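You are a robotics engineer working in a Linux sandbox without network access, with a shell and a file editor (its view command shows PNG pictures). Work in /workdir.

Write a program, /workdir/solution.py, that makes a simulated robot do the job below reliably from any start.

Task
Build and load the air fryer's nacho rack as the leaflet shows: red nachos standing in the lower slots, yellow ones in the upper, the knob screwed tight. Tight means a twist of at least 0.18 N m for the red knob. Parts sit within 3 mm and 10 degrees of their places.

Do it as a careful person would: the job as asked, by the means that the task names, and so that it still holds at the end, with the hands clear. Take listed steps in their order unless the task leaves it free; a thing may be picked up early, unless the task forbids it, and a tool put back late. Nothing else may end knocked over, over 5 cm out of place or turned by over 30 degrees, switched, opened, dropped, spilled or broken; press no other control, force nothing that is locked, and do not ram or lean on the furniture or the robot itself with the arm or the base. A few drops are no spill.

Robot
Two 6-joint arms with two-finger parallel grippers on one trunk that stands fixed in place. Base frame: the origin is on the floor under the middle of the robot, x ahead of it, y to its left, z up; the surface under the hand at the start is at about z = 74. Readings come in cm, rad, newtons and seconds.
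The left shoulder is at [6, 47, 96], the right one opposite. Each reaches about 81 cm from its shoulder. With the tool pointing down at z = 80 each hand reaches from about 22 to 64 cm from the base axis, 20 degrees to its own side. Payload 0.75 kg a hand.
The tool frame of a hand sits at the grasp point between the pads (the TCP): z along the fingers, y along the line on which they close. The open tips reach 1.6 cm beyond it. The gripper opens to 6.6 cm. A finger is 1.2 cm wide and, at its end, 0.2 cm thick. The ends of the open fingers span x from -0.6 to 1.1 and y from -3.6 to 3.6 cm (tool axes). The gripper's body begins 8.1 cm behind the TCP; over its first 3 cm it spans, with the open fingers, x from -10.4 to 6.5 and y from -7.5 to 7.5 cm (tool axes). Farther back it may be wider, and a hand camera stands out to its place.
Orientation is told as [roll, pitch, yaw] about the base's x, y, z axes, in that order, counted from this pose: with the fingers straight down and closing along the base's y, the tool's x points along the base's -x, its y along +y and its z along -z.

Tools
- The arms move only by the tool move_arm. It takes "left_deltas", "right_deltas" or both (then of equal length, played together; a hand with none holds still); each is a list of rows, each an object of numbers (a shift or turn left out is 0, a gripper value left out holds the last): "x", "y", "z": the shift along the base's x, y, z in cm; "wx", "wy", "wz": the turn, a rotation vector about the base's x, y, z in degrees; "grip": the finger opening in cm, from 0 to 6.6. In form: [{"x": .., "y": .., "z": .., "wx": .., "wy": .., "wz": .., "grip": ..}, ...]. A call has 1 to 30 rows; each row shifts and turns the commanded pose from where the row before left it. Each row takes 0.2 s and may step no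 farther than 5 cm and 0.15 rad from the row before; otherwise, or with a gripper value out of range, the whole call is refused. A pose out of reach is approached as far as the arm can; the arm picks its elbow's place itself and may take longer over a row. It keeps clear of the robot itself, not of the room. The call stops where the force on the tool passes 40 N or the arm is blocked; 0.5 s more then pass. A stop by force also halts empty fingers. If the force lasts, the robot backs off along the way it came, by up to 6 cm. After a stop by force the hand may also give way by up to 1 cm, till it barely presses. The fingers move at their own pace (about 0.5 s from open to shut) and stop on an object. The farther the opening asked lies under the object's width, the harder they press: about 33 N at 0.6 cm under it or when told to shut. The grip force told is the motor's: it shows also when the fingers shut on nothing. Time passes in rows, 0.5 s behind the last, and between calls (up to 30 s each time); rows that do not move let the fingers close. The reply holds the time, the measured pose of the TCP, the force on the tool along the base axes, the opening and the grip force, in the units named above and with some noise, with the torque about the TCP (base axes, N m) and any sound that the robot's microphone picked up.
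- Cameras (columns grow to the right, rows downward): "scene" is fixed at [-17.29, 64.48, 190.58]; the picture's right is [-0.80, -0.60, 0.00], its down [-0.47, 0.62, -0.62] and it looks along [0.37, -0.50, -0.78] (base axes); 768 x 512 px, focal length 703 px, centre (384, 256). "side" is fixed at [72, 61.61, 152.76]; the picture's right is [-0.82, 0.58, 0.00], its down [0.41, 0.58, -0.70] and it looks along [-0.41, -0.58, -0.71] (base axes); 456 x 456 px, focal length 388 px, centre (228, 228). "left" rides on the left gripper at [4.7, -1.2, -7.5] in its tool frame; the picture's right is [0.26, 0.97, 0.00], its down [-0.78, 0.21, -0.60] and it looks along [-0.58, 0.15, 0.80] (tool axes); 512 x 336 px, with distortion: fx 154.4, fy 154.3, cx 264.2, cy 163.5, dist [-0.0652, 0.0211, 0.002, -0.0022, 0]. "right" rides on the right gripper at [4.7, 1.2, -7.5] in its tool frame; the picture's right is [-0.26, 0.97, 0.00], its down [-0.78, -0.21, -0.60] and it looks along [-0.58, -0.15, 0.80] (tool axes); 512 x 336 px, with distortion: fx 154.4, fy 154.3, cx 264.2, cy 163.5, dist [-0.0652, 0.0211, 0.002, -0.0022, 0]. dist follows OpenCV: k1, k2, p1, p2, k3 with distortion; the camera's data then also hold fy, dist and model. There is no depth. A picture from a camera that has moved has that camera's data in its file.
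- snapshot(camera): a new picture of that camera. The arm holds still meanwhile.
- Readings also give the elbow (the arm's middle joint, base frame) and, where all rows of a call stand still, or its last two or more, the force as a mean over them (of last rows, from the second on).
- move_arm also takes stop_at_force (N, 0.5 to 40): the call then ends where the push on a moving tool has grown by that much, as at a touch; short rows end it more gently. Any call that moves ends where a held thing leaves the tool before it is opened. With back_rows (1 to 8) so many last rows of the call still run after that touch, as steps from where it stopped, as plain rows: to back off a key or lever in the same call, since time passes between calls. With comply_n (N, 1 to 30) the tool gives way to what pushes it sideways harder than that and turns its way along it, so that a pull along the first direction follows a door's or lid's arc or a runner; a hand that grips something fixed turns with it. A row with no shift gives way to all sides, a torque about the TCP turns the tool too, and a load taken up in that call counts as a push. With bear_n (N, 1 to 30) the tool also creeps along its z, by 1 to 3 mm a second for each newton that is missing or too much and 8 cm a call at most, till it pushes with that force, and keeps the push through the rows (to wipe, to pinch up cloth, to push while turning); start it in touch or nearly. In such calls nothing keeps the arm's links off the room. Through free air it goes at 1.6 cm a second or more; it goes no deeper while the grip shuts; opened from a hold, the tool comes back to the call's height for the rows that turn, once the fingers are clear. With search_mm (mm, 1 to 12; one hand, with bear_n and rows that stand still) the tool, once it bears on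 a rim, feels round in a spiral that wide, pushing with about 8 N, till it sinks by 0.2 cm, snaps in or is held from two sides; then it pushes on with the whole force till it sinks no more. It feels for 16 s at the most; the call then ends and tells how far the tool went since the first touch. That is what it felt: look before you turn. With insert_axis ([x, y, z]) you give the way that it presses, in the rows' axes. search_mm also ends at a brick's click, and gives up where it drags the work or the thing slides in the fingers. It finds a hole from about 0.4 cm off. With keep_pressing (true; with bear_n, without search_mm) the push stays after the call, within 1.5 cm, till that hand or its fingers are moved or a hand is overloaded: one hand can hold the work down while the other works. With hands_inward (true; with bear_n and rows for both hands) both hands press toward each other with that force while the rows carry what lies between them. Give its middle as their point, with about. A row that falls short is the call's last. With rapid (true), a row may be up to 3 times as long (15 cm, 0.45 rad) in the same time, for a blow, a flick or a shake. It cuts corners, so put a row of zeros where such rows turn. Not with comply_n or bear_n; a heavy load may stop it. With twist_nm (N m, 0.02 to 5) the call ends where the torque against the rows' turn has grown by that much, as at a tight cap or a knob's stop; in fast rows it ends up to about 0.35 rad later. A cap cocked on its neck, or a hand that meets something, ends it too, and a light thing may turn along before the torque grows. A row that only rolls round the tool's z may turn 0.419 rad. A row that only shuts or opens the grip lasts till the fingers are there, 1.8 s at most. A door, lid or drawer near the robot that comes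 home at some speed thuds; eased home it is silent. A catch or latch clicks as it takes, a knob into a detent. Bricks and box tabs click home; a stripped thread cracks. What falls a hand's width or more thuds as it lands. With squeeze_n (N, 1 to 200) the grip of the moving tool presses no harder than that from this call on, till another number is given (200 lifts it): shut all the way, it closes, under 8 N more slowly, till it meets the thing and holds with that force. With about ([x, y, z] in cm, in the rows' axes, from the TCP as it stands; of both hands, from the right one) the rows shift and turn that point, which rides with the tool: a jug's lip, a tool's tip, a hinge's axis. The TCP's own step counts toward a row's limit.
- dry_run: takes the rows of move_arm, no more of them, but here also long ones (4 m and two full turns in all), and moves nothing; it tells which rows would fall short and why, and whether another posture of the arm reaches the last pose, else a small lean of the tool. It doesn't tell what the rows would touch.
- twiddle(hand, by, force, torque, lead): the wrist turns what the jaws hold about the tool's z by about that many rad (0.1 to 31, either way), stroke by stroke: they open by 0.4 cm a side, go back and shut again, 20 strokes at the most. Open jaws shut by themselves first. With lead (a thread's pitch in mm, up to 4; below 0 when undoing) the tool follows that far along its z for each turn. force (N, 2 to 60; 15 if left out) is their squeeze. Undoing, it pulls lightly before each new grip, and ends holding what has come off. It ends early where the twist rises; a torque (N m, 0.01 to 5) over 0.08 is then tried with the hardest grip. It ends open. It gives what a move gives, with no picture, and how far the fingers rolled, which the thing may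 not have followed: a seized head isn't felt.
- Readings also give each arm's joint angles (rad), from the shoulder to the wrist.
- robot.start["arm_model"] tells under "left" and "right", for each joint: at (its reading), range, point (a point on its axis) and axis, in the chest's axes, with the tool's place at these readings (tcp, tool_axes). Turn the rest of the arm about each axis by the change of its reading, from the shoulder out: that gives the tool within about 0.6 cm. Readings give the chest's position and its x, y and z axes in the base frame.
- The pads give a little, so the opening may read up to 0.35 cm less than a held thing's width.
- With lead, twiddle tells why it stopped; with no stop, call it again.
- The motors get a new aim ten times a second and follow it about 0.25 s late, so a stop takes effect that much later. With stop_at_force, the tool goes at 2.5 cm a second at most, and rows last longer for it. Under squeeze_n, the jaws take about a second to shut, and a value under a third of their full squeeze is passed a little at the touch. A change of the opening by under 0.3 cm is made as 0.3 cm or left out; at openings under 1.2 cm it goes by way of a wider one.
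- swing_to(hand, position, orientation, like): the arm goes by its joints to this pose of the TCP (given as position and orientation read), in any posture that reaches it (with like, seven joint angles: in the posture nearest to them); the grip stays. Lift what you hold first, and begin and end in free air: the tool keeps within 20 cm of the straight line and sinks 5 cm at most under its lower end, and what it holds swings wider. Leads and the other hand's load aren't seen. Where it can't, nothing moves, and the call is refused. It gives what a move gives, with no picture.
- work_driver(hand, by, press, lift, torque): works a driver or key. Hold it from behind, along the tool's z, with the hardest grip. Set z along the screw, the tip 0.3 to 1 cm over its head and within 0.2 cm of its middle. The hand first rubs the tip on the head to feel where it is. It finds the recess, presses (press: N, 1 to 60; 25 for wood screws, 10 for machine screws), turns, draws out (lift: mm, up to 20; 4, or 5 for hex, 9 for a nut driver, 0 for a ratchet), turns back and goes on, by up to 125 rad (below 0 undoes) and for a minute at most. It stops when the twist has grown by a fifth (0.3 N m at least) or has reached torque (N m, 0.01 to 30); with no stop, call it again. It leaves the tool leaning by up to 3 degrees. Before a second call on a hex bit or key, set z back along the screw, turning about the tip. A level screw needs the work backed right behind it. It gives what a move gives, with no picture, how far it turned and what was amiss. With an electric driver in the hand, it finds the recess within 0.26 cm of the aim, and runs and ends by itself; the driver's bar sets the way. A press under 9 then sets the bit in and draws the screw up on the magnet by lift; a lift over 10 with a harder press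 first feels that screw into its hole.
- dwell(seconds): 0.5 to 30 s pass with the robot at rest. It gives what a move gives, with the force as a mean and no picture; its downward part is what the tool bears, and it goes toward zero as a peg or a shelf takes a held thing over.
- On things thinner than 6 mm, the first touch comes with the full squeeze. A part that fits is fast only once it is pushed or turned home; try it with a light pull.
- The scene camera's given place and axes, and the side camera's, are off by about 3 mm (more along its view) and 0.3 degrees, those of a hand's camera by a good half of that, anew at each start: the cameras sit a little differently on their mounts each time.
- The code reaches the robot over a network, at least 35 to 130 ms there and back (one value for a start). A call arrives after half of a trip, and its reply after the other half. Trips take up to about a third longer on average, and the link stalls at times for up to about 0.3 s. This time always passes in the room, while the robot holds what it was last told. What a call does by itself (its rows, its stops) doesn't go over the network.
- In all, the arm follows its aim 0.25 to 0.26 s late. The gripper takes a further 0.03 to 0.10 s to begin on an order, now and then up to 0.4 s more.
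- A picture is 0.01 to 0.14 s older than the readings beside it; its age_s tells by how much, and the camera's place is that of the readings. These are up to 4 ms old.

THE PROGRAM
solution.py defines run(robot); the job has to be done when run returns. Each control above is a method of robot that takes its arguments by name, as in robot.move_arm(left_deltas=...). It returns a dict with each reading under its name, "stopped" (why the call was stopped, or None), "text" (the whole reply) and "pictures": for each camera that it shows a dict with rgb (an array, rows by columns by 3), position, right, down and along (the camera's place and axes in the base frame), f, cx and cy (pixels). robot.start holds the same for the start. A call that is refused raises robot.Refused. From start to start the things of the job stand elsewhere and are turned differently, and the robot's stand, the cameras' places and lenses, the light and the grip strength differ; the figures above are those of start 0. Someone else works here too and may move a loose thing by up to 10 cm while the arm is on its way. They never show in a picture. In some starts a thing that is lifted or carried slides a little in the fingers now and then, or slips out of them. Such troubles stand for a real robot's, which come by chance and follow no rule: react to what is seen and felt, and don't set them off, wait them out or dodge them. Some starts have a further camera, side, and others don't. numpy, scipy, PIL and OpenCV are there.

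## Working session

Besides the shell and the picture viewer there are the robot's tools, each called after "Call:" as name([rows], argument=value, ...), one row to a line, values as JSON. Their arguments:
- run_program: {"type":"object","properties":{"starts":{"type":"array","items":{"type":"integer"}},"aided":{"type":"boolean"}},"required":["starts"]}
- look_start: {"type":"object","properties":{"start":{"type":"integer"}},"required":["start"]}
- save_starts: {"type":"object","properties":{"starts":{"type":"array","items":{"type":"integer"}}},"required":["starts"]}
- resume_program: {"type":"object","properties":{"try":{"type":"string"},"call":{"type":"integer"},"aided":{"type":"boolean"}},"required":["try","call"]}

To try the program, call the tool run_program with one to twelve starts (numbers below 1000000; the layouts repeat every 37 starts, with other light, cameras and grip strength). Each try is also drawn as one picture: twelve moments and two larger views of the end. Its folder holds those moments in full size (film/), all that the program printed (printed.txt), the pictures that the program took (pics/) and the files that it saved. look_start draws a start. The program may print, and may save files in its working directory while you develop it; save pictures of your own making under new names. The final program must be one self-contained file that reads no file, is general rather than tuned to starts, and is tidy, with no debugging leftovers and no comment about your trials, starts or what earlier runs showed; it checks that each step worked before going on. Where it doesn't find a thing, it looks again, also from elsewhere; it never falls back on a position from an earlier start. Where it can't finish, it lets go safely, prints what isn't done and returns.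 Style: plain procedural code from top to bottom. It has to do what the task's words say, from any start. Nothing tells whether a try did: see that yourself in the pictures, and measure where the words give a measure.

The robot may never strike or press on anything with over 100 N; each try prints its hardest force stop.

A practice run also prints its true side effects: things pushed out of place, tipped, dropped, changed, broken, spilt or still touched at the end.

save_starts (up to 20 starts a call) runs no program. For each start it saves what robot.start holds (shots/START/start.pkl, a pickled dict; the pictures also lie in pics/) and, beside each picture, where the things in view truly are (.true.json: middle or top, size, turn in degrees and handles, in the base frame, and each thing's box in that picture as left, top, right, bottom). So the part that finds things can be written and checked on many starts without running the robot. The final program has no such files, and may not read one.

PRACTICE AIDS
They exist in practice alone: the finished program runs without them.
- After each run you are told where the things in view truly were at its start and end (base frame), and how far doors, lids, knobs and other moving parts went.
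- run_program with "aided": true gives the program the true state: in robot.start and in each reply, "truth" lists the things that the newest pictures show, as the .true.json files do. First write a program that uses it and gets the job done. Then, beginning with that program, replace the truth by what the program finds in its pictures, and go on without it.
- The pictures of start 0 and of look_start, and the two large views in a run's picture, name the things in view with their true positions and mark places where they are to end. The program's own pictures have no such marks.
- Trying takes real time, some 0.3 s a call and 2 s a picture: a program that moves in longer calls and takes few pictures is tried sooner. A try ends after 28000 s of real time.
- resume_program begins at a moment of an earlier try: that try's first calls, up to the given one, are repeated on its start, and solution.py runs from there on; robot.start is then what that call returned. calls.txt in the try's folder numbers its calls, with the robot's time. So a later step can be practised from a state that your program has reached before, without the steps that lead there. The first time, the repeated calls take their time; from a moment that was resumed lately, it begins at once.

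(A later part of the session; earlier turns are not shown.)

```bash
cd /workdir && ls && wc -l src/*.py && ls runs | tail -15
```

```text
dev_base.py
mk.sh
pics
runs
shots
solution.py
src
start0
tmp
  326 src/a_arm.py
  256 src/b_see.py
   38 src/c_cal.py
  344 src/d_find.py
   73 src/dev.py
  343 src/e_hand.py
  252 src/f_stack.py
  367 src/g_nacho.py
   54 src/h_run.py
 2053 total
056_start255
057_start255
058_start255
059_start259
059_start261
059_start262
059_start264
059_start265
059_start269
059_start270
059_start272
059_start273
059_start275
059_start276
059_start277
```

```bash
cd /workdir && cat src/a_arm.py
```

```text
"""Build and load the air fryer's nacho rack: pan, lower rack, riser, red nachos, upper rack, knob, yellow nachos.

Each hand first learns its true pose from pictures of a rack. Things are then found by fitting their outlines to the
pictures of the hand cameras; they are looked at again before each grip, and each step is checked before the next.
"""
from contextlib import suppress
from itertools import product
from types import SimpleNamespace

import cv2
import numpy as np
from scipy.ndimage import gaussian_filter, map_coordinates
from scipy.optimize import least_squares
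from scipy.spatial.transform import Rotation

# Lengths are in cm, angles in rad, poses are 4 x 4 matrices in the base frame.
DEG = np.pi / 180
UPPER_ARM, FOREARM, HAND = 30.585, 30.0, 19.98
REACH, DROOP = 58.0, 0.016
WIDE = 6.6
GENTLE, FIRM = 3, 200
DOWN = np.diag([-1.0, 1.0, -1.0, 1.0])

job = SimpleNamespace()


class Unfinished(Exception):
    """The job cannot go on."""


class Dropped(Unfinished):
    """A held thing has left the fingers."""


def need(condition, message):
    if not condition:
        raise Unfinished(message)


# ---------------------------------------------------------------- geometry

def shift(x=0.0, y=0.0, z=0.0):
    pose = np.eye(4)
    pose[:3, 3] = x, y, z
    return pose


def turn(x=0.0, y=0.0, z=0.0):
    pose = np.eye(4)
    pose[:3, :3] = cv2.Rodrigues(np.array([x, y, z], float))[0]
    return pose


def placed(x, y, z, yaw=0.0):
    return shift(x, y, z) @ turn(z=yaw)


def nudge(six):
    return shift(*six[:3]) @ turn(*six[3:])


def turn_of(pose):
    return Rotation.from_matrix(pose[:3, :3]).as_rotvec()


def gap(a, b):
    """Shift and turn from pose a to pose b, along the base's axes."""
    return np.r_[b[:3, 3] - a[:3, 3], turn_of(b @ inv(a))]


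def inv(pose):
    return np.linalg.inv(pose)


def apply(pose, points):
    return np.asarray(points, float) @ pose[:3, :3].T + pose[:3, 3]


def yaw_of(pose):
    return np.arctan2(-pose[0, 1], pose[1, 1])


def wrap(angle, period=2 * np.pi):
    return (angle + period / 2) % period - period / 2


def apart(a, b):
    return np.hypot(a[0] - b[0], a[1] - b[1])


def bearing(a, b):
    return np.arctan2(b[1] - a[1], b[0] - a[0])


def heading(angle):
    return np.array([np.cos(angle), np.sin(angle), 0.0])


def tool_at(point, yaw, lean=0.0):
    """Fingers down at the point, the camera looking along yaw, the tips leaning that way."""
    return placed(*point, yaw) @ turn(y=-lean) @ DOWN


# ---------------------------------------------------------------- the arms

def forward(arm, q):
    return (shift(*arm.shoulder) @ turn(z=q[0]) @ turn(y=q[1]) @ shift(z=UPPER_ARM) @ turn(y=q[2])
            @ shift(z=FOREARM) @ turn(z=q[3]) @ turn(y=q[4]) @ turn(z=q[5]) @ shift(z=HAND))


def wrist(arm, pose):
    return pose[:3, 3] - HAND * pose[:3, 2] - arm.shoulder


def inverse(arm, pose):
    w = wrist(arm, pose)
    waist = np.arctan2(w[1], w[0])
    elbow = np.arccos(np.clip((w @ w - UPPER_ARM ** 2 - FOREARM ** 2) / (2 * UPPER_ARM * FOREARM), -1, 0.96))
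    lift = np.arctan2(np.hypot(w[0], w[1]), w[2]) - np.arctan2(FOREARM * np.sin(elbow),
                                                              UPPER_ARM + FOREARM * np.cos(elbow))
    m = (turn(z=waist) @ turn(y=lift + elbow)).T[:3, :3] @ pose[:3, :3]
    return np.array([waist, lift, elbow, np.arctan2(m[1, 2], m[0, 2]), np.arccos(m[2, 2]),
                     np.arctan2(m[2, 1], -m[2, 0])])


def reaches(arm, pose, reach=REACH):
    return np.linalg.norm(wrist(arm, pose)) <= reach


def read_pose(arm, reply):
    pose = shift(*reply[arm.side + "_position"])
    pose[:3, :3] = Rotation.from_euler("xyz", reply[arm.side + "_orientation"]).as_matrix()
    return pose @ DOWN


def take(reply):
    for arm in job.arms:
        arm.q = inverse(arm, read_pose(arm, reply))
        arm.opening = reply[arm.side + "_opening"]
        arm.force = np.array(reply[arm.side + "_contact_force"], float)
        arm.twist = -np.dot(reply[arm.side + "_wrist_torque"], where(arm)[:3, 2])
    return reply


def where(arm):
    """The true pose of the tool: the readings, corrected by the calibration."""
    return forward(arm, arm.q + arm.offsets)


def aim(arm, q, play):
    """The command that holds the joints at q; the hand droops, and each joint trails by its band of friction."""
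    stretch = UPPER_ARM * np.sin(q[1]) + FOREARM * np.sin(q[1] + q[2])
    band = np.array([2.3, 4.5 + 0.31 * stretch, 6.0, 3.2, 3.6, 2.2])
    sag = np.array([0, -0.31 * stretch, 0, 0, 0, 0])
    pose = forward(arm, q + (play * band + sag) / 1000)
    pose[:3, :3] = turn(*DROOP * heading(q[0] - 90 * DEG))[:3, :3] @ pose[:3, :3]
    return pose


def order(arm, rows, **options):
    """Play rows with one arm. Returns why it stopped, if it did; its command is then where it stands."""
    reply = take(job.robot.move_arm(**{arm.side + "_deltas": rows}, **options))
    if reply["stopped"]:
        print('STOPPED', DEV.n, reply['stopped'][:70]) #DEV
        arm.wanted, arm.play = arm.q, np.zeros(6)
    return reply["stopped"]


def send(arm, steps, **options):
    """Shift and turn the commanded pose, one step in each row. Returns why the arm stopped, if it did."""
    for first in range(0, len(steps), 30):
        rows = [dict(zip(("x", "y", "z", "wx", "wy", "wz"), np.r_[step[:3], step[3:] / DEG].tolist()))
                for step in steps[first:first + 30]]
        stopped = order(arm, rows, **options)
        if arm.holding and (arm.opening < 0.2 * arm.holding or "left the tool" in (stopped or "")):
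            print('DROPPED', DEV.n, arm.holding, where(arm)[:3, 3]) #DEV
            arm.holding = 0.0
            raise Dropped("a part slipped out of the fingers")
        if stopped:
            return stopped
    return None


def drive(arm, poses, rest=0, **options):
    """Lead the tool through true poses, one for each row. Returns why it stopped, if it did."""
    q, play, rows = arm.q, arm.play, []
    for pose in poses:
        goal = inverse(arm, pose) - arm.offsets
        after = np.clip(play + (goal - q) / 0.0008, -1, 1)
        if goal[4] < 0.25 or abs(goal[3]) > 1.9 or abs(goal[5]) > 3.0 or goal[2] < 0.33: print('POSTURE', DEV.n, goal / DEG) #DEV
        step = gap(aim(arm, q, play), aim(arm, goal, after))
        parts = int(max(np.linalg.norm(step[:3]) / 4.9, np.linalg.norm(step[3:]) / 0.145)) + 1
        rows += [step / parts] * parts
        q, play = goal, after
    rows += [np.zeros(6)] * rest
    before = arm.q, arm.play #DEV
    arm.wanted, arm.play = arm.wanted + q - arm.q, play
    stopped = send(arm, rows, **options)
    if not stopped: DEV.drives.append((DEV.n, arm.side, *before, q, play, arm.q, len(poses), rest)) #DEV
    return stopped


def roll(arm, angle, count, rest=0, **options):
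    """Turn the hand about its own axis in so many rows, with all other joints at rest."""
    step = np.r_[0, 0, 0, aim(arm, arm.wanted, arm.play)[:3, 2] * angle / count]
    arm.wanted = arm.wanted + (0, 0, 0, 0, 0, angle)
    return send(arm, [step] * count + [np.zeros(6)] * rest, **options)


def bear(arm, level):
    """Aim the joints at where they stand, so that the tool presses on nothing, or only downward.

    At level 0 the arm rests, at level 1 it is about to sink, and each level more adds some 4 N.
    """
    before = aim(arm, arm.wanted, arm.play)
    arm.wanted, arm.play = arm.q, np.array([0, level, min(level, 1), 0, 0, 0])
    send(arm, [gap(before, aim(arm, arm.wanted, arm.play))])


def line(arm, start, end, speed):
    """Poses along a straight line, easing in and out; the wrist neither flips nor rolls through its stop."""
    ends = []
    for pose in (start, end):
        facing = bearing(arm.shoulder, pose[:3, 3])
        yaw = facing + wrap(yaw_of(pose) - facing)
        ends.append(np.r_[pose[:3, 3], yaw, turn_of(turn(z=-yaw) @ pose @ DOWN)])
    change = ends[1] - ends[0]
    length = max(np.linalg.norm(change[:3]), 22 * np.linalg.norm(change[3:]))
    count = int(length / (0.2 * speed) * 1.3) + 1
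    t = np.arange(1, count + 1) / count
    poses = []
    for v in ends[0] + np.outer(t - 0.1 * np.sin(2 * np.pi * t), change):
        for share in np.linspace(1, 0, 21):
            pose = placed(*v[:4]) @ turn(*share * v[4:]) @ DOWN
            q = inverse(arm, pose)
            if q[4] > 0.28 and abs(q[3]) < 1.95:
                break
        poses.append(pose)
    return poses


def glide(arm, *stops, speed=16.0, **options):
    poses = [where(arm)]
    for stop in stops:
        poses += line(arm, poses[-1], stop, speed)
    return drive(arm, poses[1:], **options)


def without_reversing(arm, pose):
    """The pose nearest to the given one that needs no raising of the shoulder, whose friction would spoil the aim."""
    goal, shoulder = inverse(arm, pose), arm.q[1] + arm.offsets[1]
    if goal[1] >= shoulder:
        return pose
    others = least_squares(lambda x: gap(pose, forward(arm, np.insert(x, 1, shoulder))) * (1, 1, 1, 6, 6, 6),
                           np.delete(goal, 1)).x
    return forward(arm, np.insert(others, 1, shoulder))


def lower(arm, pose, step=0.4, force=np.inf, guided=-np.inf):
    """Go straight down to the pose in short, corrected steps. Returns how far above it something held the tool.

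    The tool counts as held once its steps fall short by 0.6 cm in all, or at once if it also feels that force.
    On the last stretch, of length guided, a held part is led by what it goes onto and is not steered any more.
    """
    held, left, spare = 0.0, where(arm)[2, 3] - pose[2, 3], 2
    for _ in range(50):
        if left < guided:
            pose = shift(z=-left) @ where(arm)
        aside = apart(where(arm)[:3, 3], pose[:3, 3])
        spare -= left < 0.08
        if held > 0.6 or (held > 0 and arm.force[2] > force) or (left < 0.08 and (aside < 0.1 or spare < 0)):
            break
        ask = min(step if aside < 0.08 + 0.1 * left else 0.2, left)
        if drive(arm, [without_reversing(arm, shift(z=left - max(ask, 0)) @ pose)]):
            break
        gone = left - (where(arm)[2, 3] - pose[2, 3])
        left -= gone
        held = held + ask - gone if gone < 0.4 * ask else 0.0
        if VERBOSE: print('  lower', DEV.n, round(ask, 2), err(arm, pose), arm.force, arm.opening) #DEV
    return where(arm)[2, 3] - pose[2, 3]


def wiggle(arm, radius, twist):
    """Stir the fingers' ends round from the wrist, turning them to and fro, so that a held part finds its way in."""
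    start, t = where(arm), np.arange(1, 25) / 24
    size = np.sin(np.pi * t) * radius / HAND
    return drive(arm, [shift(*start[:3, 3]) @ turn(z=twist * np.sin(2 * np.pi * u)) @ shift(*-start[:3, 3]) @ start
                       @ shift(z=-HAND) @ turn(a * np.cos(8 * np.pi * u), a * np.sin(8 * np.pi * u)) @ shift(z=HAND)
                       for u, a in zip(t, size)])


def ease_off(arm):
    """Get ready to let go: an arm that still presses would spring, and jolt what it held."""
    if arm.holding:
        arm.holding = 0.0
        bear(arm, 0.0)


def open_to(arm, opening):
    ease_off(arm)
    if abs(arm.opening - opening) > 0.15:
        order(arm, [{"grip": float(opening)}])


def squeeze(arm, force, opening=0.0):
    order(arm, [{"grip": opening}], squeeze_n=force)


def shut_on(arm, width, force=FIRM):
    """Shut the fingers, slowly at first so that nothing is jolted. Returns whether they hold a thing of that width."""
    for level in sorted({GENTLE, force}):
        squeeze(arm, level)
    arm.holding = width if max(width - 0.45, 0.05) < arm.opening < width + 0.3 else 0.0
    return arm.holding > 0


def new_arm(side, start):
    shoulder = np.add(start["chest position"], start["arm_model"][side]["point"][1])
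    arm = SimpleNamespace(side=side, shoulder=shoulder, offsets=np.zeros(6), play=np.zeros(6), holding=0.0,
                          tint=table_tint(start["pictures"][side]))
    arm.wanted = inverse(arm, read_pose(arm, start))
    arm.mount = inv(read_pose(arm, start)) @ camera_pose(start["pictures"][side])
    arm.lens = arm.mount
    return arm
```

```bash
cd /workdir && cat src/e_hand.py src/h_run.py
```

```text
# ---------------------------------------------------------------- gripping and carrying

PINCH = 1.0
DECK_FRONT, DECK_TOP = 17.8, 84.0
HOUSING = np.r_[[(x, y, -8.1) for x in np.linspace(-10.4, 6.5, 12) for y in np.linspace(-7.5, 7.5, 9)],
                [(x, y, z) for x, z in ((6.5, -6.2), (5.2, -6.6), (4.0, -7.0)) for y in (-3, -1.5, 0, 1.5, 3)]]


def pinch_at(point, yaw, lean):
    """The tool's pose that has the point between the fingers' ends."""
    return tool_at(point, yaw, lean) @ shift(z=-PINCH)


def comfortable(arm, pose, reach=REACH):
    q = inverse(arm, pose)
    return reaches(arm, pose, reach) and 0.33 < q[4] < 2.1 and abs(q[3]) < 1.85 and abs(q[5]) < 2.9


def at_cells(field, points):
    """The values that a map of the table has under the points."""
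    cells = np.rint((points - job.floor.points[0, 0]) / CELL).astype(int).clip(0, len(field) - 1)
    return field[cells[..., 0], cells[..., 1]]


def awkwardness(arm, pose, opening, without):
    """What counts against a grip: a wrist turned far round, and a hand near the table or the things on it."""
    fingers = np.concatenate([(FINGER + (0, opening / 2, 0)) * (1, side, 1) for side in (-1, 1)])
    points = apply(pose, np.r_[fingers, HOUSING])
    post = (*job.pan.pose[:2, 3], 0.3 if job.top == TIP else 1.4, job.table + job.top)
    things = np.array(obstacles(without) + [post])
    beside = np.linalg.norm(points[:, None, :2] - things[:, :2], axis=2) - things[:, 2]
    foreign = at_cells(job.floor.room, points) + 0.3 * (points[:, 2] - job.table)
    deck = np.maximum(points[:, 0] - DECK_FRONT, points[:, 2] - DECK_TOP)
    clearance = min(np.maximum(beside, points[:, None, 2] - things[:, 3]).min(), foreign.min(), deck.min(),
                    points[len(fingers):, 2].min() - job.table)
    return 2 * abs(wrap(yaw_of(pose) - bearing(arm.shoulder, pose[:3, 3]))) + 25 * max(0.0, 1.1 - clearance)


def grip_costs(arm, part, foot, lean, yaws, rise):
    """For each yaw, how awkward it is to hold the part with its foot at a place and to raise it from there."""
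    poses = [pinch_at(np.add(foot, (0, 0, part.pinch)), yaw, lean) for yaw in yaws]
    without = [part, job.pan] if foot[2] > job.table + 0.5 else [part]
    return np.array([awkwardness(arm, pose, part.width + 2, without)
                     if comfortable(arm, pose, part.reach) and comfortable(arm, shift(z=rise) @ pose, part.reach)
                     else np.inf for pose in poses])


def plan_grip(arm, part, foot, rise, twist=None, step=10, most=90):
    """The cheapest way to take a part and set it down with its foot at a place: cost, grip here, grip there.

    twist, if given, is the turn that the part must get, up to quarter turns. The grips tried lie step degrees
    apart and lean by most degrees at most. The pan is best slid unturned, and its square post held by the flats.
    """
    yaws, best = yaw_of(part.pose) + np.arange(0, 360, step) * DEG, (np.inf, None, None)
    for lean in np.arange(0, min(part.lean, most) + 1, 2) * DEG:
        if lean / DEG > best[0]:
            break
        costs = (grip_costs(arm, part, part.pose[:3, 3], lean, yaws, min(rise, 4))[:, None]
                 + grip_costs(arm, part, foot, lean, yaws + (twist or 0.0), rise) + lean / DEG)
        if twist is not None:
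            costs[abs(wrap(yaws[:, None] - yaws, 90 * DEG)) > DEG] = np.inf
        if part is job.pan:
            costs += 30 * abs(wrap(yaws[:, None] - yaws)) + 25 * (part.width < 1) * np.sin(2 * (yaws - yaws[0])) ** 2
        i, j = np.unravel_index(costs.argmin(), costs.shape)
        if costs[i, j] < best[0]:
            best = (costs[i, j], pinch_at(part.pose[:3, 3] + (0, 0, part.pinch), yaws[i], lean),
                    pinch_at(np.add(foot, (0, 0, part.pinch)), yaws[j] + (twist or 0.0), lean))
    return best


def look_closely(arm, part, grasp):
    """Look at a part from just above its grip. Returns whether it is still there."""
    open_to(arm, part.width + 2)
    travel(arm, grasp @ shift(z=-3.2), rest=1)
    view = look(arm)
    if not see_again(job.tier if part is job.pan and job.tier else part, view):
        return False
    if part is job.pan and not job.tier:
        see_post(view)
    if part.name == "rack":
        square_up(view, part)
    return True


def close_in(arm, grasp, width, force=FIRM):
    """Go down to a grip from just above it, and shut the fingers. Returns whether they hold a thing of that width."""
    glide(arm, shift(z=1.1) @ grasp, speed=8.0)
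    lower(arm, grasp, 0.6)
    if shut_on(arm, width, force):
        if VERBOSE: print('  took', arm.opening, err(arm, grasp)) #DEV
        return True
    print('MISSED', DEV.n, width, arm.opening, err(arm, grasp)) #DEV
    let_go(arm, width)
    return False


def in_fingers(arm, pose):
    """The pose, in the tool's frame, of a thing that was at a pose and has been gripped about its middle."""
    held = inv(where(arm)) @ pose
    held[1, 3] = 0.0
    return held


def take_part(arm, part, grasp, force=FIRM):
    """Grip a part that the hand is above. Returns its pose in the hand, or None."""
    grasp = shift(*part.pose[:3, 3] + (0, 0, part.pinch) - apply(grasp, (0, 0, PINCH))) @ grasp
    return in_fingers(arm, part.pose) if close_in(arm, grasp, part.width, force) else None


def let_go(arm, width):
    """Open the fingers and draw them back."""
    open_to(arm, min(max(width, arm.opening) + 1.2, WIDE))
    glide(arm, shift(z=2) @ where(arm) @ shift(z=-2.0), speed=10.0, rest=1)


def in_hand(arm, part, held):
    """Look at a held part, since it may have slid in the fingers."""
    view = look(arm)
    seen, merit = refit(part, view, view.tool @ held, (0.3, 0.3, 0.3, 0.05, 0.05, part.spin / 3))
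    if VERBOSE: print('  in hand', six(inv(view.tool @ held) @ seen)) #DEV
    return held if merit < 0.45 else inv(view.tool) @ seen


def whole(part):
    """The bodies of a part, with the knob's shank that hides under its head while it stands."""
    return part.bodies + [tube(1.0, 0, 1.75, 16)] * (part is job.knob)


def on_table(part, pose):
    """The shift up or down that brings a part's lowest point onto the table."""
    return shift(z=job.table - apply(pose, np.vstack(whole(part) + [np.zeros(3)]))[:, 2].min())


def set_down(arm, part, held, *ends):
    """Put a held part on the table, at the first of the tool's poses that it gets down to, and let go."""
    for end in ends:
        travel(arm, shift(z=2.0) @ end, speed=12.0, rest=1)
        held = in_hand(arm, part, held)
        if lower(arm, shift(z=-0.1) @ on_table(part, end @ held) @ end, 0.5) < 1.4:
            break
    pose = where(arm) @ held
    part.pose = placed(*pose[:2, 3], job.table, yaw_of(pose))
    let_go(arm, part.width)


def carry(arm, part, spot):
    """Move a small part to a free spot on the table."""
    for _ in range(4):
        locate(arm, part)
        cost, grasp, end = plan_grip(arm, part, spot, 5.0)
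        need(cost < np.inf, "the %s is out of reach" % part.name)
        print('carry', part.name, arm.side, round(cost, 1), six(grasp @ DOWN), six(end @ DOWN)) #DEV
        held = take_part(arm, part, grasp) if look_closely(arm, part, grasp) else None
        if held is None:
            continue
        with suppress(Dropped):
            set_down(arm, part, held, end, where(arm))
        recover(arm, part)
        if apart(part.pose[:3, 3], spot) < 3:
            return
    raise Unfinished("the %s could not be moved" % part.name)


# ---------------------------------------------------------------- fallen parts

def see_posture(arm, part, middle):
    """Look at a spot from two sides. Returns the pose of the part that stands or lies there, or None."""
    views, fits = [], []
    for aside in (-50, 50):
        travel(arm, vantage(arm, middle, 17, bearing(arm.shoulder, middle) + aside * DEG, 25 * DEG), rest=1)
        views.append(look(arm))
    paint, tilts = (wood_paint, (0, 80, 180)) if part is job.knob else (black_paint, (0, 90))
    for tilt in tilts:
        for yaw in np.arange(0, 360 if tilt % 180 else 45, 22.5):
            pose = placed(*middle, yaw * DEG) @ turn(y=tilt * DEG) @ shift(z=-part.height / 2)
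            spread = abs(pose[:3, :3].T) @ np.array([(1, 0.08), (1, 0.08), (0.1, 0.3)])
            pose = on_table(part, pose) @ pose
            fits.append(fit(views, paint, whole(part), pose, spread.T.ravel(), (10, 6, 3, 2, 1.5)))
    pose, _, count = max(fits, key=lambda found: found[2])
    print('posture', DEV.n, [(round(np.arccos(f[0][2, 2]) / DEG), f[2]) for f in fits], apply(pose, (0, 0, part.height / 2)), [(t['centre'], t['tilt']) for t in truth(part.name)]) #DEV
    return pose if count > 32 else None


def find_fallen(arm, part):
    """Look for a small part round its last place, in whichever posture it may rest."""
    last, gaps = part.pose[:3, 3], np.minimum(free_cells(0, [part])[1] + 1, job.floor.edge)
    for distance, within in ((22, 12), (36, 25), (None, 45)):
        if distance is None:
            views = look_over(arm, last)
        else:
            travel(arm, vantage(arm, last, distance), rest=1)
            views = [look(arm)]
        places = find_discs(views, part.colours + [GREY], part.radius, job.table + 1.5, last, within)
        for middle in [middle for middle in places if at_cells(gaps, middle) > 0.3][:3]:
            pose = see_posture(arm, part, middle)
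            if pose is not None:
                return pose
    raise Unfinished("the %s fell and was not found" % part.name)


def plan_tumble(arm, part, spot):
    """The best way to take a fallen part and set it down at a spot, more upright: cost, grip here, grip there."""
    belly, best = apply(part.pose, (0, 0, part.height - 0.9)), (np.inf, None, None)
    belly[2] = max(belly[2], job.table + 1.2)
    for yaw, lean in product(yaw_of(part.pose) + np.arange(0, 360, 45) * DEG, np.arange(-45, 51, 5) * DEG):
        grasp = pinch_at(belly, yaw, lean)
        if abs(grasp[:3, 1] @ part.pose[:3, 2]) > 0.3 or not comfortable(arm, grasp):
            continue
        for side, over in product((-90, 90), (-90, -75, 0, 75, 90)):
            end = pinch_at(spot, bearing(arm.shoulder, spot) + side * DEG, lean + over * DEG)
            rest = end @ inv(grasp) @ part.pose
            end = on_table(part, rest) @ end
            cost = sum(awkwardness(arm, pose, part.width + 2, [part]) + 5 * (1 + pose[2, 2]) for pose in (grasp, end))
            cost += 0.5 * np.arccos(np.clip(rest[2, 2], -1, 1)) / DEG
            if cost < best[0] and comfortable(arm, end):
                best = cost, grasp, end
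    return best


def recover(arm, part):
    """Find a part that has left the hand; stand a small one up again if it has fallen over."""
    open_to(arm, part.width + 2)
    for _ in range(7):
        if job.busy is arm and apart(part.pose[:3, 3], where(arm)[:3, 3]) > 5:
            part.pose = shift(*where(arm)[:2, 3], job.table)
        if part.radius > 2:
            return
        part.pose = find_fallen(arm, part)
        if part.pose[2, 2] > 0.9:
            part.pose = placed(*part.pose[:2, 3], job.table, yaw_of(part.pose))
            return
        if nearer_arm(part.pose) is not arm:
            arm = nearer_arm(part.pose)
            continue
        cost, grasp, end = plan_tumble(arm, part, side_spot(arm, part, [job.pan.pose[:3, 3]]))
        need(cost < np.inf, "the %s fell out of reach" % part.name)
        print('tumble', DEV.n, round(cost, 1), six(grasp @ DOWN), six(end @ DOWN)) #DEV
        open_to(arm, part.width + 2)
        travel(arm, grasp @ shift(z=-3.2), rest=1)
        if close_in(arm, grasp, part.width):
            with suppress(Dropped):
                set_down(arm, part, in_fingers(arm, part.pose), end, where(arm))
    raise Unfinished("the %s could not be stood up again" % part.name)


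# ---------------------------------------------------------------- making room

def free_cells(radius, without):
    """The table's cells, and at each the gap that a disc there leaves to the other things."""
    points = job.floor.points
    gaps = [apart(points.T, thing).T - thing[2] for thing in obstacles(without)]
    return points, np.min(gaps + [job.floor.room, points[..., 0] - DECK_FRONT], 0) - radius


def small_parts():
    return [part for part in job.loose if part.radius < 2]


def pan_route(main, most):
    """Straight legs along which the pan slides to within a distance of the main arm, and also toward the other."""
    points, gaps = free_cells(job.pan.radius, [job.pan] + small_parts())
    gaps = np.minimum(gaps, job.floor.edge - 5.7)
    cost = 0.3 * np.maximum(11 - job.floor.edge, 0) + 1.4 * np.maximum(8.5 - job.floor.edge, 0)
    cost += 0.6 * np.maximum(3 - gaps, 0)
    for arm in job.arms:
        distance = apart(points.T, arm.shoulder).T
        for limit, weight in ((most, 3), (most + 1, 6)) if arm is main else ((57, 1), (67, 3)):
            cost += weight * np.maximum(distance - limit, 0)
    for part in small_parts():
        cost += 1.5 * (apart(points.T, part.pose[:3, 3]).T < 12)
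    route, ends = [job.pan.pose[:3, 3]], points[gaps > 0.8]
    for _ in range(3):
        ways = route[-1] + (ends - route[-1]) * np.linspace(0, 1, 30)[:, None, None]
        open_way = at_cells(gaps, ways).min(0) >= min(0.8, at_cells(gaps, route[-1]) - 0.2)
        gains = np.where(open_way, at_cells(cost, route[-1]) - at_cells(cost, ends), 0)
        gains -= 0.02 * apart(ends.T, route[-1])
        if len(ends) == 0 or gains.max() < 2.5:
            break
        route.append(ends[gains.argmax()])
    return route


def side_spot(arm, part, way):
    """A free place for a small part, well within the arm's reach and away from the pan's way."""
    points, gaps = free_cells(part.radius, [part])
    distance = apart(points.T, arm.shoulder).T
    cost = (4 * np.maximum(4 - gaps, 0) + 0.1 * apart(points.T, part.pose[:3, 3]).T
            + 40 * np.maximum(3.5 - job.floor.edge, 0) + 0.4 * np.maximum(9 - job.floor.edge, 0)
            + 2 * np.maximum(distance - 53, 0) + 2 * np.maximum(28 - distance, 0)
            + 2 * np.maximum(17 - np.min([apart(points.T, point).T for point in way], 0), 0))
    for other in job.arms:
        cost += 100 * (side_of(other) * apply(inv(other.stand.pose), points)[..., 1] > -7)
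    return points[np.unravel_index(cost.argmin(), cost.shape)]


def nearer_arm(pose):
    return min(job.arms, key=lambda arm: apart(arm.shoulder, pose[:3, 3]))


def slide_pan(spot):
    """Slide the pan straight to a spot, by its post or the hub of the upper rack: it is too heavy to lift."""
    arm = min(job.arms, key=lambda arm: plan_grip(arm, job.pan, spot, 0.0)[0])
    expected = job.pan.pose[:3, 3]
    locate(arm, job.pan)
    cost, grasp, end = plan_grip(arm, job.pan, spot, 0.0)
    need(cost < np.inf, "the pan is out of reach")
    if apart(expected, job.pan.pose[:3, 3]) > 2 or not look_closely(arm, job.pan, grasp):
        return
    held = take_part(arm, job.pan, grasp)
    if held is not None:
        print('slide', arm.side, six(grasp @ DOWN), six(end @ DOWN)) #DEV
        with suppress(Dropped):
            glide(arm, shift(z=where(arm)[2, 3] - end[2, 3]) @ end, speed=4.0, rest=1)
        if VERBOSE: print('  slid', err(arm, end), arm.force, arm.opening) #DEV
        pose = where(arm) @ held
        pose = placed(*pose[:2, 3], job.table, yaw_of(pose))
        if job.tier:
            job.tier.pose = pose @ inv(job.pan.pose) @ job.tier.pose
        job.pan.pose = pose
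        let_go(arm, job.pan.width)
        locate(arm, job.pan)


def bring_pan(main, most=54.5):
    """Move the pan to where the arms reach it, and the small parts out of its way.

    Under the upper rack, nachos that a jolt tips over cannot be righted: with it on, the pan moves only if it must.
    """
    for _ in range(12):
        if job.tier and job.tier.foot > BOSS and apart(main.shoulder, job.pan.pose[:3, 3]) < most + 2:
            return
        route = pan_route(main, most)
        print('pan route', np.array(route)[:, :2].round(1).tolist(), np.array([apart(a.shoulder, route[-1]) for a in job.arms]), main.side) #DEV
        if apart(route[0], route[-1]) < 1.2:
            return
        way = np.concatenate([np.linspace(a, b, 12) for a, b in zip(route, route[1:])])
        for part in small_parts():
            if apart(way[2:].T, part.pose[:3, 3]).min() < 11.5:
                arm = nearer_arm(part.pose)
                carry(arm, part, side_spot(arm, part, way))
        slide_pan(route[1])


# ---------------------------------------------------------------- the job

def withdraw():
    """Let go of whatever is still held, and take both hands away."""
    for arm in job.arms:
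        if arm.holding:
            arm.holding = 0.0
            lower(arm, shift(z=job.table + 1.7 - where(arm)[2, 3]) @ where(arm), 0.6, BRITTLE)
            let_go(arm, arm.opening)
        park(arm)


def run(robot):
    to_do = ["pan", "lower rack", "riser", "red nachos", "upper rack", "knob", "yellow nachos", "stands back in place"]

    def done():
        print("done:", to_do.pop(0))
        mark(str(8 - len(to_do))) #DEV

    begin(robot)
    try:
        survey()
        main = nearer_arm(job.knob.pose)
        other = next(arm for arm in job.arms if arm is not main)
        job.main = main; mark('survey') #DEV
        bring_pan(main)
        done()
        put_on_post(main, main.rack)
        bring_pan(main)
        done()
        put_on_post(nearer_arm(job.riser.pose), job.riser)
        done()
        clear_knob()
        for arm in job.arms:
            draw_stand(arm)
        centre_tier(main)
        fill_tier(main, "red")
        done()
        if apart(other.shoulder, job.pan.pose[:3, 3]) > 68.4:
            bring_pan(other, 65.0)
        put_on_post(other, other.rack)
        centre_tier(main)
        done()
        screw_knob(main)
        done()
        fill_tier(main, "yellow")
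        done()
        for arm in job.arms:
            return_stand(arm)
        done()
    except (Unfinished, robot.Refused) as trouble:
        print("UNFINISHED", trouble, DEV.n) #DEV
        print("Not done: %s; %s." % (", ".join(to_do), trouble))
    withdraw()
```

```bash
cd /workdir && cat src/f_stack.py
```

```text
# ---------------------------------------------------------------- stacking on the post

def find_post(arm, by_touch):
    """Find how the square post is turned: as the rack on it, or by touch.

    The jaws come closest when they lie flat on two of the post's sides.
    """
    pan, felt, turns = job.pan, [], np.arange(90) * DEG
    locate(arm, pan)
    for _ in range(12):
        grasp = plan_grip(arm, pan, pan.pose[:3, 3], 0.0, step=90)[1]
        need(grasp is not None, "the pan is out of reach")
        if not felt:
            seen = look_closely(arm, pan, grasp)
            if seen and not by_touch:
                pan.pose = placed(*pan.pose[:3, 3], yaw_of(job.tier.pose))
                return
            if not seen or take_part(arm, pan, grasp) is None:
                locate(arm, pan)
                continue
        else:
            glide(arm, grasp)
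            if not shut_on(arm, pan.width):
                felt = []
                let_go(arm, pan.width)
                continue
        felt = felt[-1:] + [(yaw_of(where(arm)), arm.opening)]
        print('feel', round(felt[-1][0] / DEG), arm.opening) #DEV
        middle = apply(where(arm) @ in_fingers(arm, shift(z=pan.pinch) @ pan.pose), (0, 0, 0))
        open_to(arm, pan.width + 2)
        if felt[-1][1] < 0.83:
            pan.pose = placed(*middle[:2], pan.pose[2, 3], felt[-1][0])
            glide(arm, shift(z=4) @ where(arm))
            if look_closely(arm, pan, grasp):
                return
            felt = []
            continue
        misfit = sum(weight * (0.8 * (abs(np.cos(turns - yaw)) + abs(np.sin(turns - yaw))) - 0.05 - width) ** 2
                     for weight, (yaw, width) in zip((3, 1), felt[::-1]))
        pan.pose = placed(*middle[:2], pan.pose[2, 3], turns[misfit.argmin()])
    raise Unfinished("the pan's post was not found")


def sink(arm, goal, step, slack=0.55, guided=-np.inf):
    """Lower the tool to the goal; where the held part rests on an edge, stir it till it goes on."""
    left = lower(arm, goal, step, guided=guided)
    for radius in (0.12, 0.2, 0.3, 0.4):
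        if left < slack:
            break
        print('wiggle', DEV.n, radius, err(arm, goal), arm.force) #DEV
        wiggle(arm, radius, 0.4 * radius)
        if where(arm)[2, 3] - goal[2, 3] < left - 0.15:
            left = lower(arm, goal, step, guided=guided)
    if arm.force[2] > 8:
        bear(arm, 0.7)
    return left < slack


def slide_on(arm, seated, seat):
    """Lower a held part over the post till the tool is at its seated pose. Returns whether it got there."""
    stages = (TIP + 0.15, 0.5), (SHOULDER + 0.15, 0.4), (SHOULDER - 1.0, 0.3), (seat, 0.9)
    return all(sink(arm, shift(z=height - seat) @ seated, step, guided=0.8 if height == seat else -np.inf)
               for height, step in stages)


def try_on_post(arm, part, seat):
    """Take a part and slide it down the post, till its foot is at the given height. Returns whether it got there."""
    locate(arm, part)
    foot, rise = job.pan.pose[:3, 3] + (0, 0, seat), TIP + 1.5 - seat
    grasp = plan_grip(arm, part, foot, rise)[1]
    need(grasp is not None, "the %s is out of reach" % part.name)
    if not look_closely(arm, part, grasp):
        return False
    twist = yaw_of(job.pan.pose) - yaw_of(part.pose) if part.name == "rack" else None
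    cost, grasp, end = plan_grip(arm, part, foot, rise, twist)
    need(cost < np.inf, "the %s is out of reach" % part.name)
    print('put', part.name, arm.side, round(cost, 1), six(grasp @ DOWN), six(end @ DOWN)) #DEV
    held = take_part(arm, part, grasp)
    if held is None:
        return False
    grasp = where(arm)
    travel(arm, shift(z=rise) @ end, rest=1, speed=14.0)
    held = in_hand(arm, part, held)
    yaw = yaw_of(where(arm) @ held)
    if twist is not None:
        yaw += wrap(yaw_of(job.pan.pose) - yaw, 90 * DEG)
    if slide_on(arm, placed(*foot, yaw) @ inv(held), seat):
        part.pose = placed(*foot, yaw)
        let_go(arm, part.width)
        return True
    glide(arm, shift(z=rise) @ end, speed=5.0)
    set_down(arm, part, held, grasp)
    recover(arm, part)
    return False


def put_on_post(arm, part):
    """Put a rack or the riser on the post, on top of what is there."""
    seat = job.pan.height if job.tier else BOSS
    for attempt in range(5):
        if part.name == "rack":
            find_post(arm, attempt > 0 or job.tier is None)
        else:
            locate(arm, job.pan)
        try:
            if try_on_post(arm, part, seat):
                break
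        except Dropped:
            recover(arm, part)
    else:
        raise Unfinished("the %s did not go on the post" % part.name)
    job.loose = [other for other in job.loose if other is not part]
    part.foot, job.pan.height = seat, seat + part.height
    if part.name == "rack":
        part.square, job.tier = job.tier and job.tier.square, part
        locate(arm, part)
        print('tier', six(part.pose)) #DEV
        need(abs(part.pose[2, 3] - job.table - seat) < 0.55, "the rack is not seated")
    if part is job.riser:
        job.pan.pinch = SHOULDER - 0.25
    elif seat > BOSS:
        job.pan.pinch, job.pan.width = seat + part.pinch, part.width


# ---------------------------------------------------------------- the knob

THREAD, TIGHT, PRESS = 0.55, 0.26, 2.5


def set_knob(arm):
    """Take the knob and set it on the post's threaded tip. Returns its pose in the hand, or None."""
    knob, seat = job.knob, job.pan.height
    locate(arm, job.pan)
    bring_pan(arm)
    foot = job.pan.pose[:3, 3] + (0, 0, seat + THREAD)
    locate(arm, knob)
    cost, grasp, end = plan_grip(arm, knob, foot, 2.0, step=45, most=0)
    print('knob', arm.side, round(cost, 1)) #DEV
    if cost > 20:
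        carry(arm, knob, side_spot(arm, knob, [foot]))
        return None
    held = take_part(arm, knob, grasp) if look_closely(arm, knob, grasp) else None
    if held is None:
        return None
    grasp = where(arm)
    travel(arm, shift(z=2.0) @ end, rest=1)
    held = in_hand(arm, knob, held)
    resting = placed(*foot, yaw_of(where(arm) @ held)) @ inv(held)
    lower(arm, shift(z=TIP + 0.15 - seat - THREAD) @ resting, 0.5)
    if sink(arm, resting, 0.25, 0.4, guided=0.4):
        print('knob rests', err(arm, resting)) #DEV
        knob.pose = resting @ held
        return held
    glide(arm, shift(z=2.0) @ end, speed=5.0)
    set_down(arm, knob, held, grasp)
    recover(arm, knob)
    return None


def clear_knob():
    """Move the knob away from the pan, if the hand could not take it there without touching the racks."""
    knob, middle = job.knob, job.pan.pose[:3, 3]
    if apart(knob.pose[:3, 3], middle) < 15:
        arm = nearer_arm(knob.pose)
        carry(arm, knob, side_spot(arm, knob, [middle]))


def regrip_knob(arm):
    """Grip the knob on the post anew, with the wrist turned far back. Returns its pose in the hand, or None."""
    knob = job.knob
    for _ in range(3):
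        yaw = bearing(arm.shoulder, knob.pose[:3, 3]) + 125 * DEG
        grasp = pinch_at(apply(knob.pose, (0, 0, knob.pinch)), yaw + wrap(yaw_of(knob.pose) - yaw, 45 * DEG), 0)
        held = take_part(arm, knob, grasp, GENTLE) if look_closely(arm, knob, grasp) else None
        if held is not None:
            return held
        locate(arm, job.pan)
        bring_pan(arm)
        knob.pose = placed(*job.pan.pose[:2, 3], knob.pose[2, 3], yaw_of(knob.pose))
    return None


def tighten(arm, friction):
    """Turn on in small steps. Returns whether the twist has come up to TIGHT."""
    bear(arm, PRESS)
    twists = [0.0, 0.0]
    while len(twists) < 16 and np.mean(twists[-3:]) < TIGHT:
        roll(arm, 1.5 * DEG, 1, rest=3)
        twists.append(arm.twist - friction)
    print('tighten', np.array(twists[2:]), 'friction', round(friction, 2)) #DEV
    print("The knob bears a twist of %.2f N m." % np.mean(twists[-3:]))
    return np.mean(twists[-3:]) >= TIGHT


def turn_knob(arm, held):
    """Screw the knob down stroke by stroke, pressing so that the pan stays. Returns whether it is tight.

    As long as the hand keeps well over the knob, it only turns back, by whole flats, for the next stroke.
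    """
    knob, frictions, seat = job.knob, [], job.pan.pose[2, 3] + job.pan.height
    for _ in range(20):
        squeeze(arm, FIRM)
        bear(arm, PRESS)
        roll(arm, 0.1, 1, rest=3)
        frictions.append(arm.twist)
        before = where(arm)
        tight = roll(arm, 2.55 - arm.q[5], 30, twist_nm=0.12) and tighten(arm, max(np.median(frictions), 0.03))
        after, pose = where(arm), where(arm) @ held
        knob.pose = placed(*pose[:2, 3], max(pose[2, 3], seat), yaw_of(pose))
        steady = apart(before[:3, 3], after[:3, 3]) < 0.3 and -after[2, 2] > np.cos(2 * DEG) and pose[2, 3] > seat - 0.4
        print('stroke', DEV.n, 'q5', round(arm.q[5], 2), six(knob.pose), 'over seat', round(pose[2, 3] - seat, 2), 'moved', round(apart(before[:3, 3], after[:3, 3]), 2), 'tilt', round(np.arccos(-after[2, 2]) / DEG, 1), round(frictions[-1], 2), arm.opening, steady) #DEV
        ease_off(arm)
        squeeze(arm, GENTLE)
        if steady and not tight:
            open_to(arm, knob.width + 1.2)
            roll(arm, -45 * DEG * ((arm.q[5] + 2.5) // (45 * DEG)), 16)
            if shut_on(arm, knob.width, GENTLE):
                held = in_fingers(arm, placed(*pose[:3, 3], yaw_of(pose)))
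                continue
        let_go(arm, knob.width)
        held = None if tight else regrip_knob(arm)
        if held is None:
            return tight
    let_go(arm, knob.width)
    raise Unfinished("the knob does not come tight")


def screw_knob(arm):
    """Screw the knob on the post, tight."""
    knob = job.knob
    for _ in range(6):
        try:
            held = set_knob(arm)
            if held is None:
                continue
            job.loose = [other for other in job.loose if other is not knob]
            knob.foot, job.top = job.pan.height, job.pan.height + knob.height
            if turn_knob(arm, held):
                break
        except Dropped:
            pass
        knob.foot = 0.0
        recover(arm, knob)
    else:
        raise Unfinished("the knob did not go on the post")
    job.pan.pinch, job.pan.width = knob.foot + knob.pinch, knob.width
    view = locate(arm, job.pan)[-1]
    see_again(knob, view)
    print('knob over seat', knob.pose[2, 3] - job.pan.pose[2, 3] - knob.foot) #DEV
    need(knob.pose[2, 3] - job.pan.pose[2, 3] < knob.foot + 0.4, "the knob is tight but not down on the rack")
```

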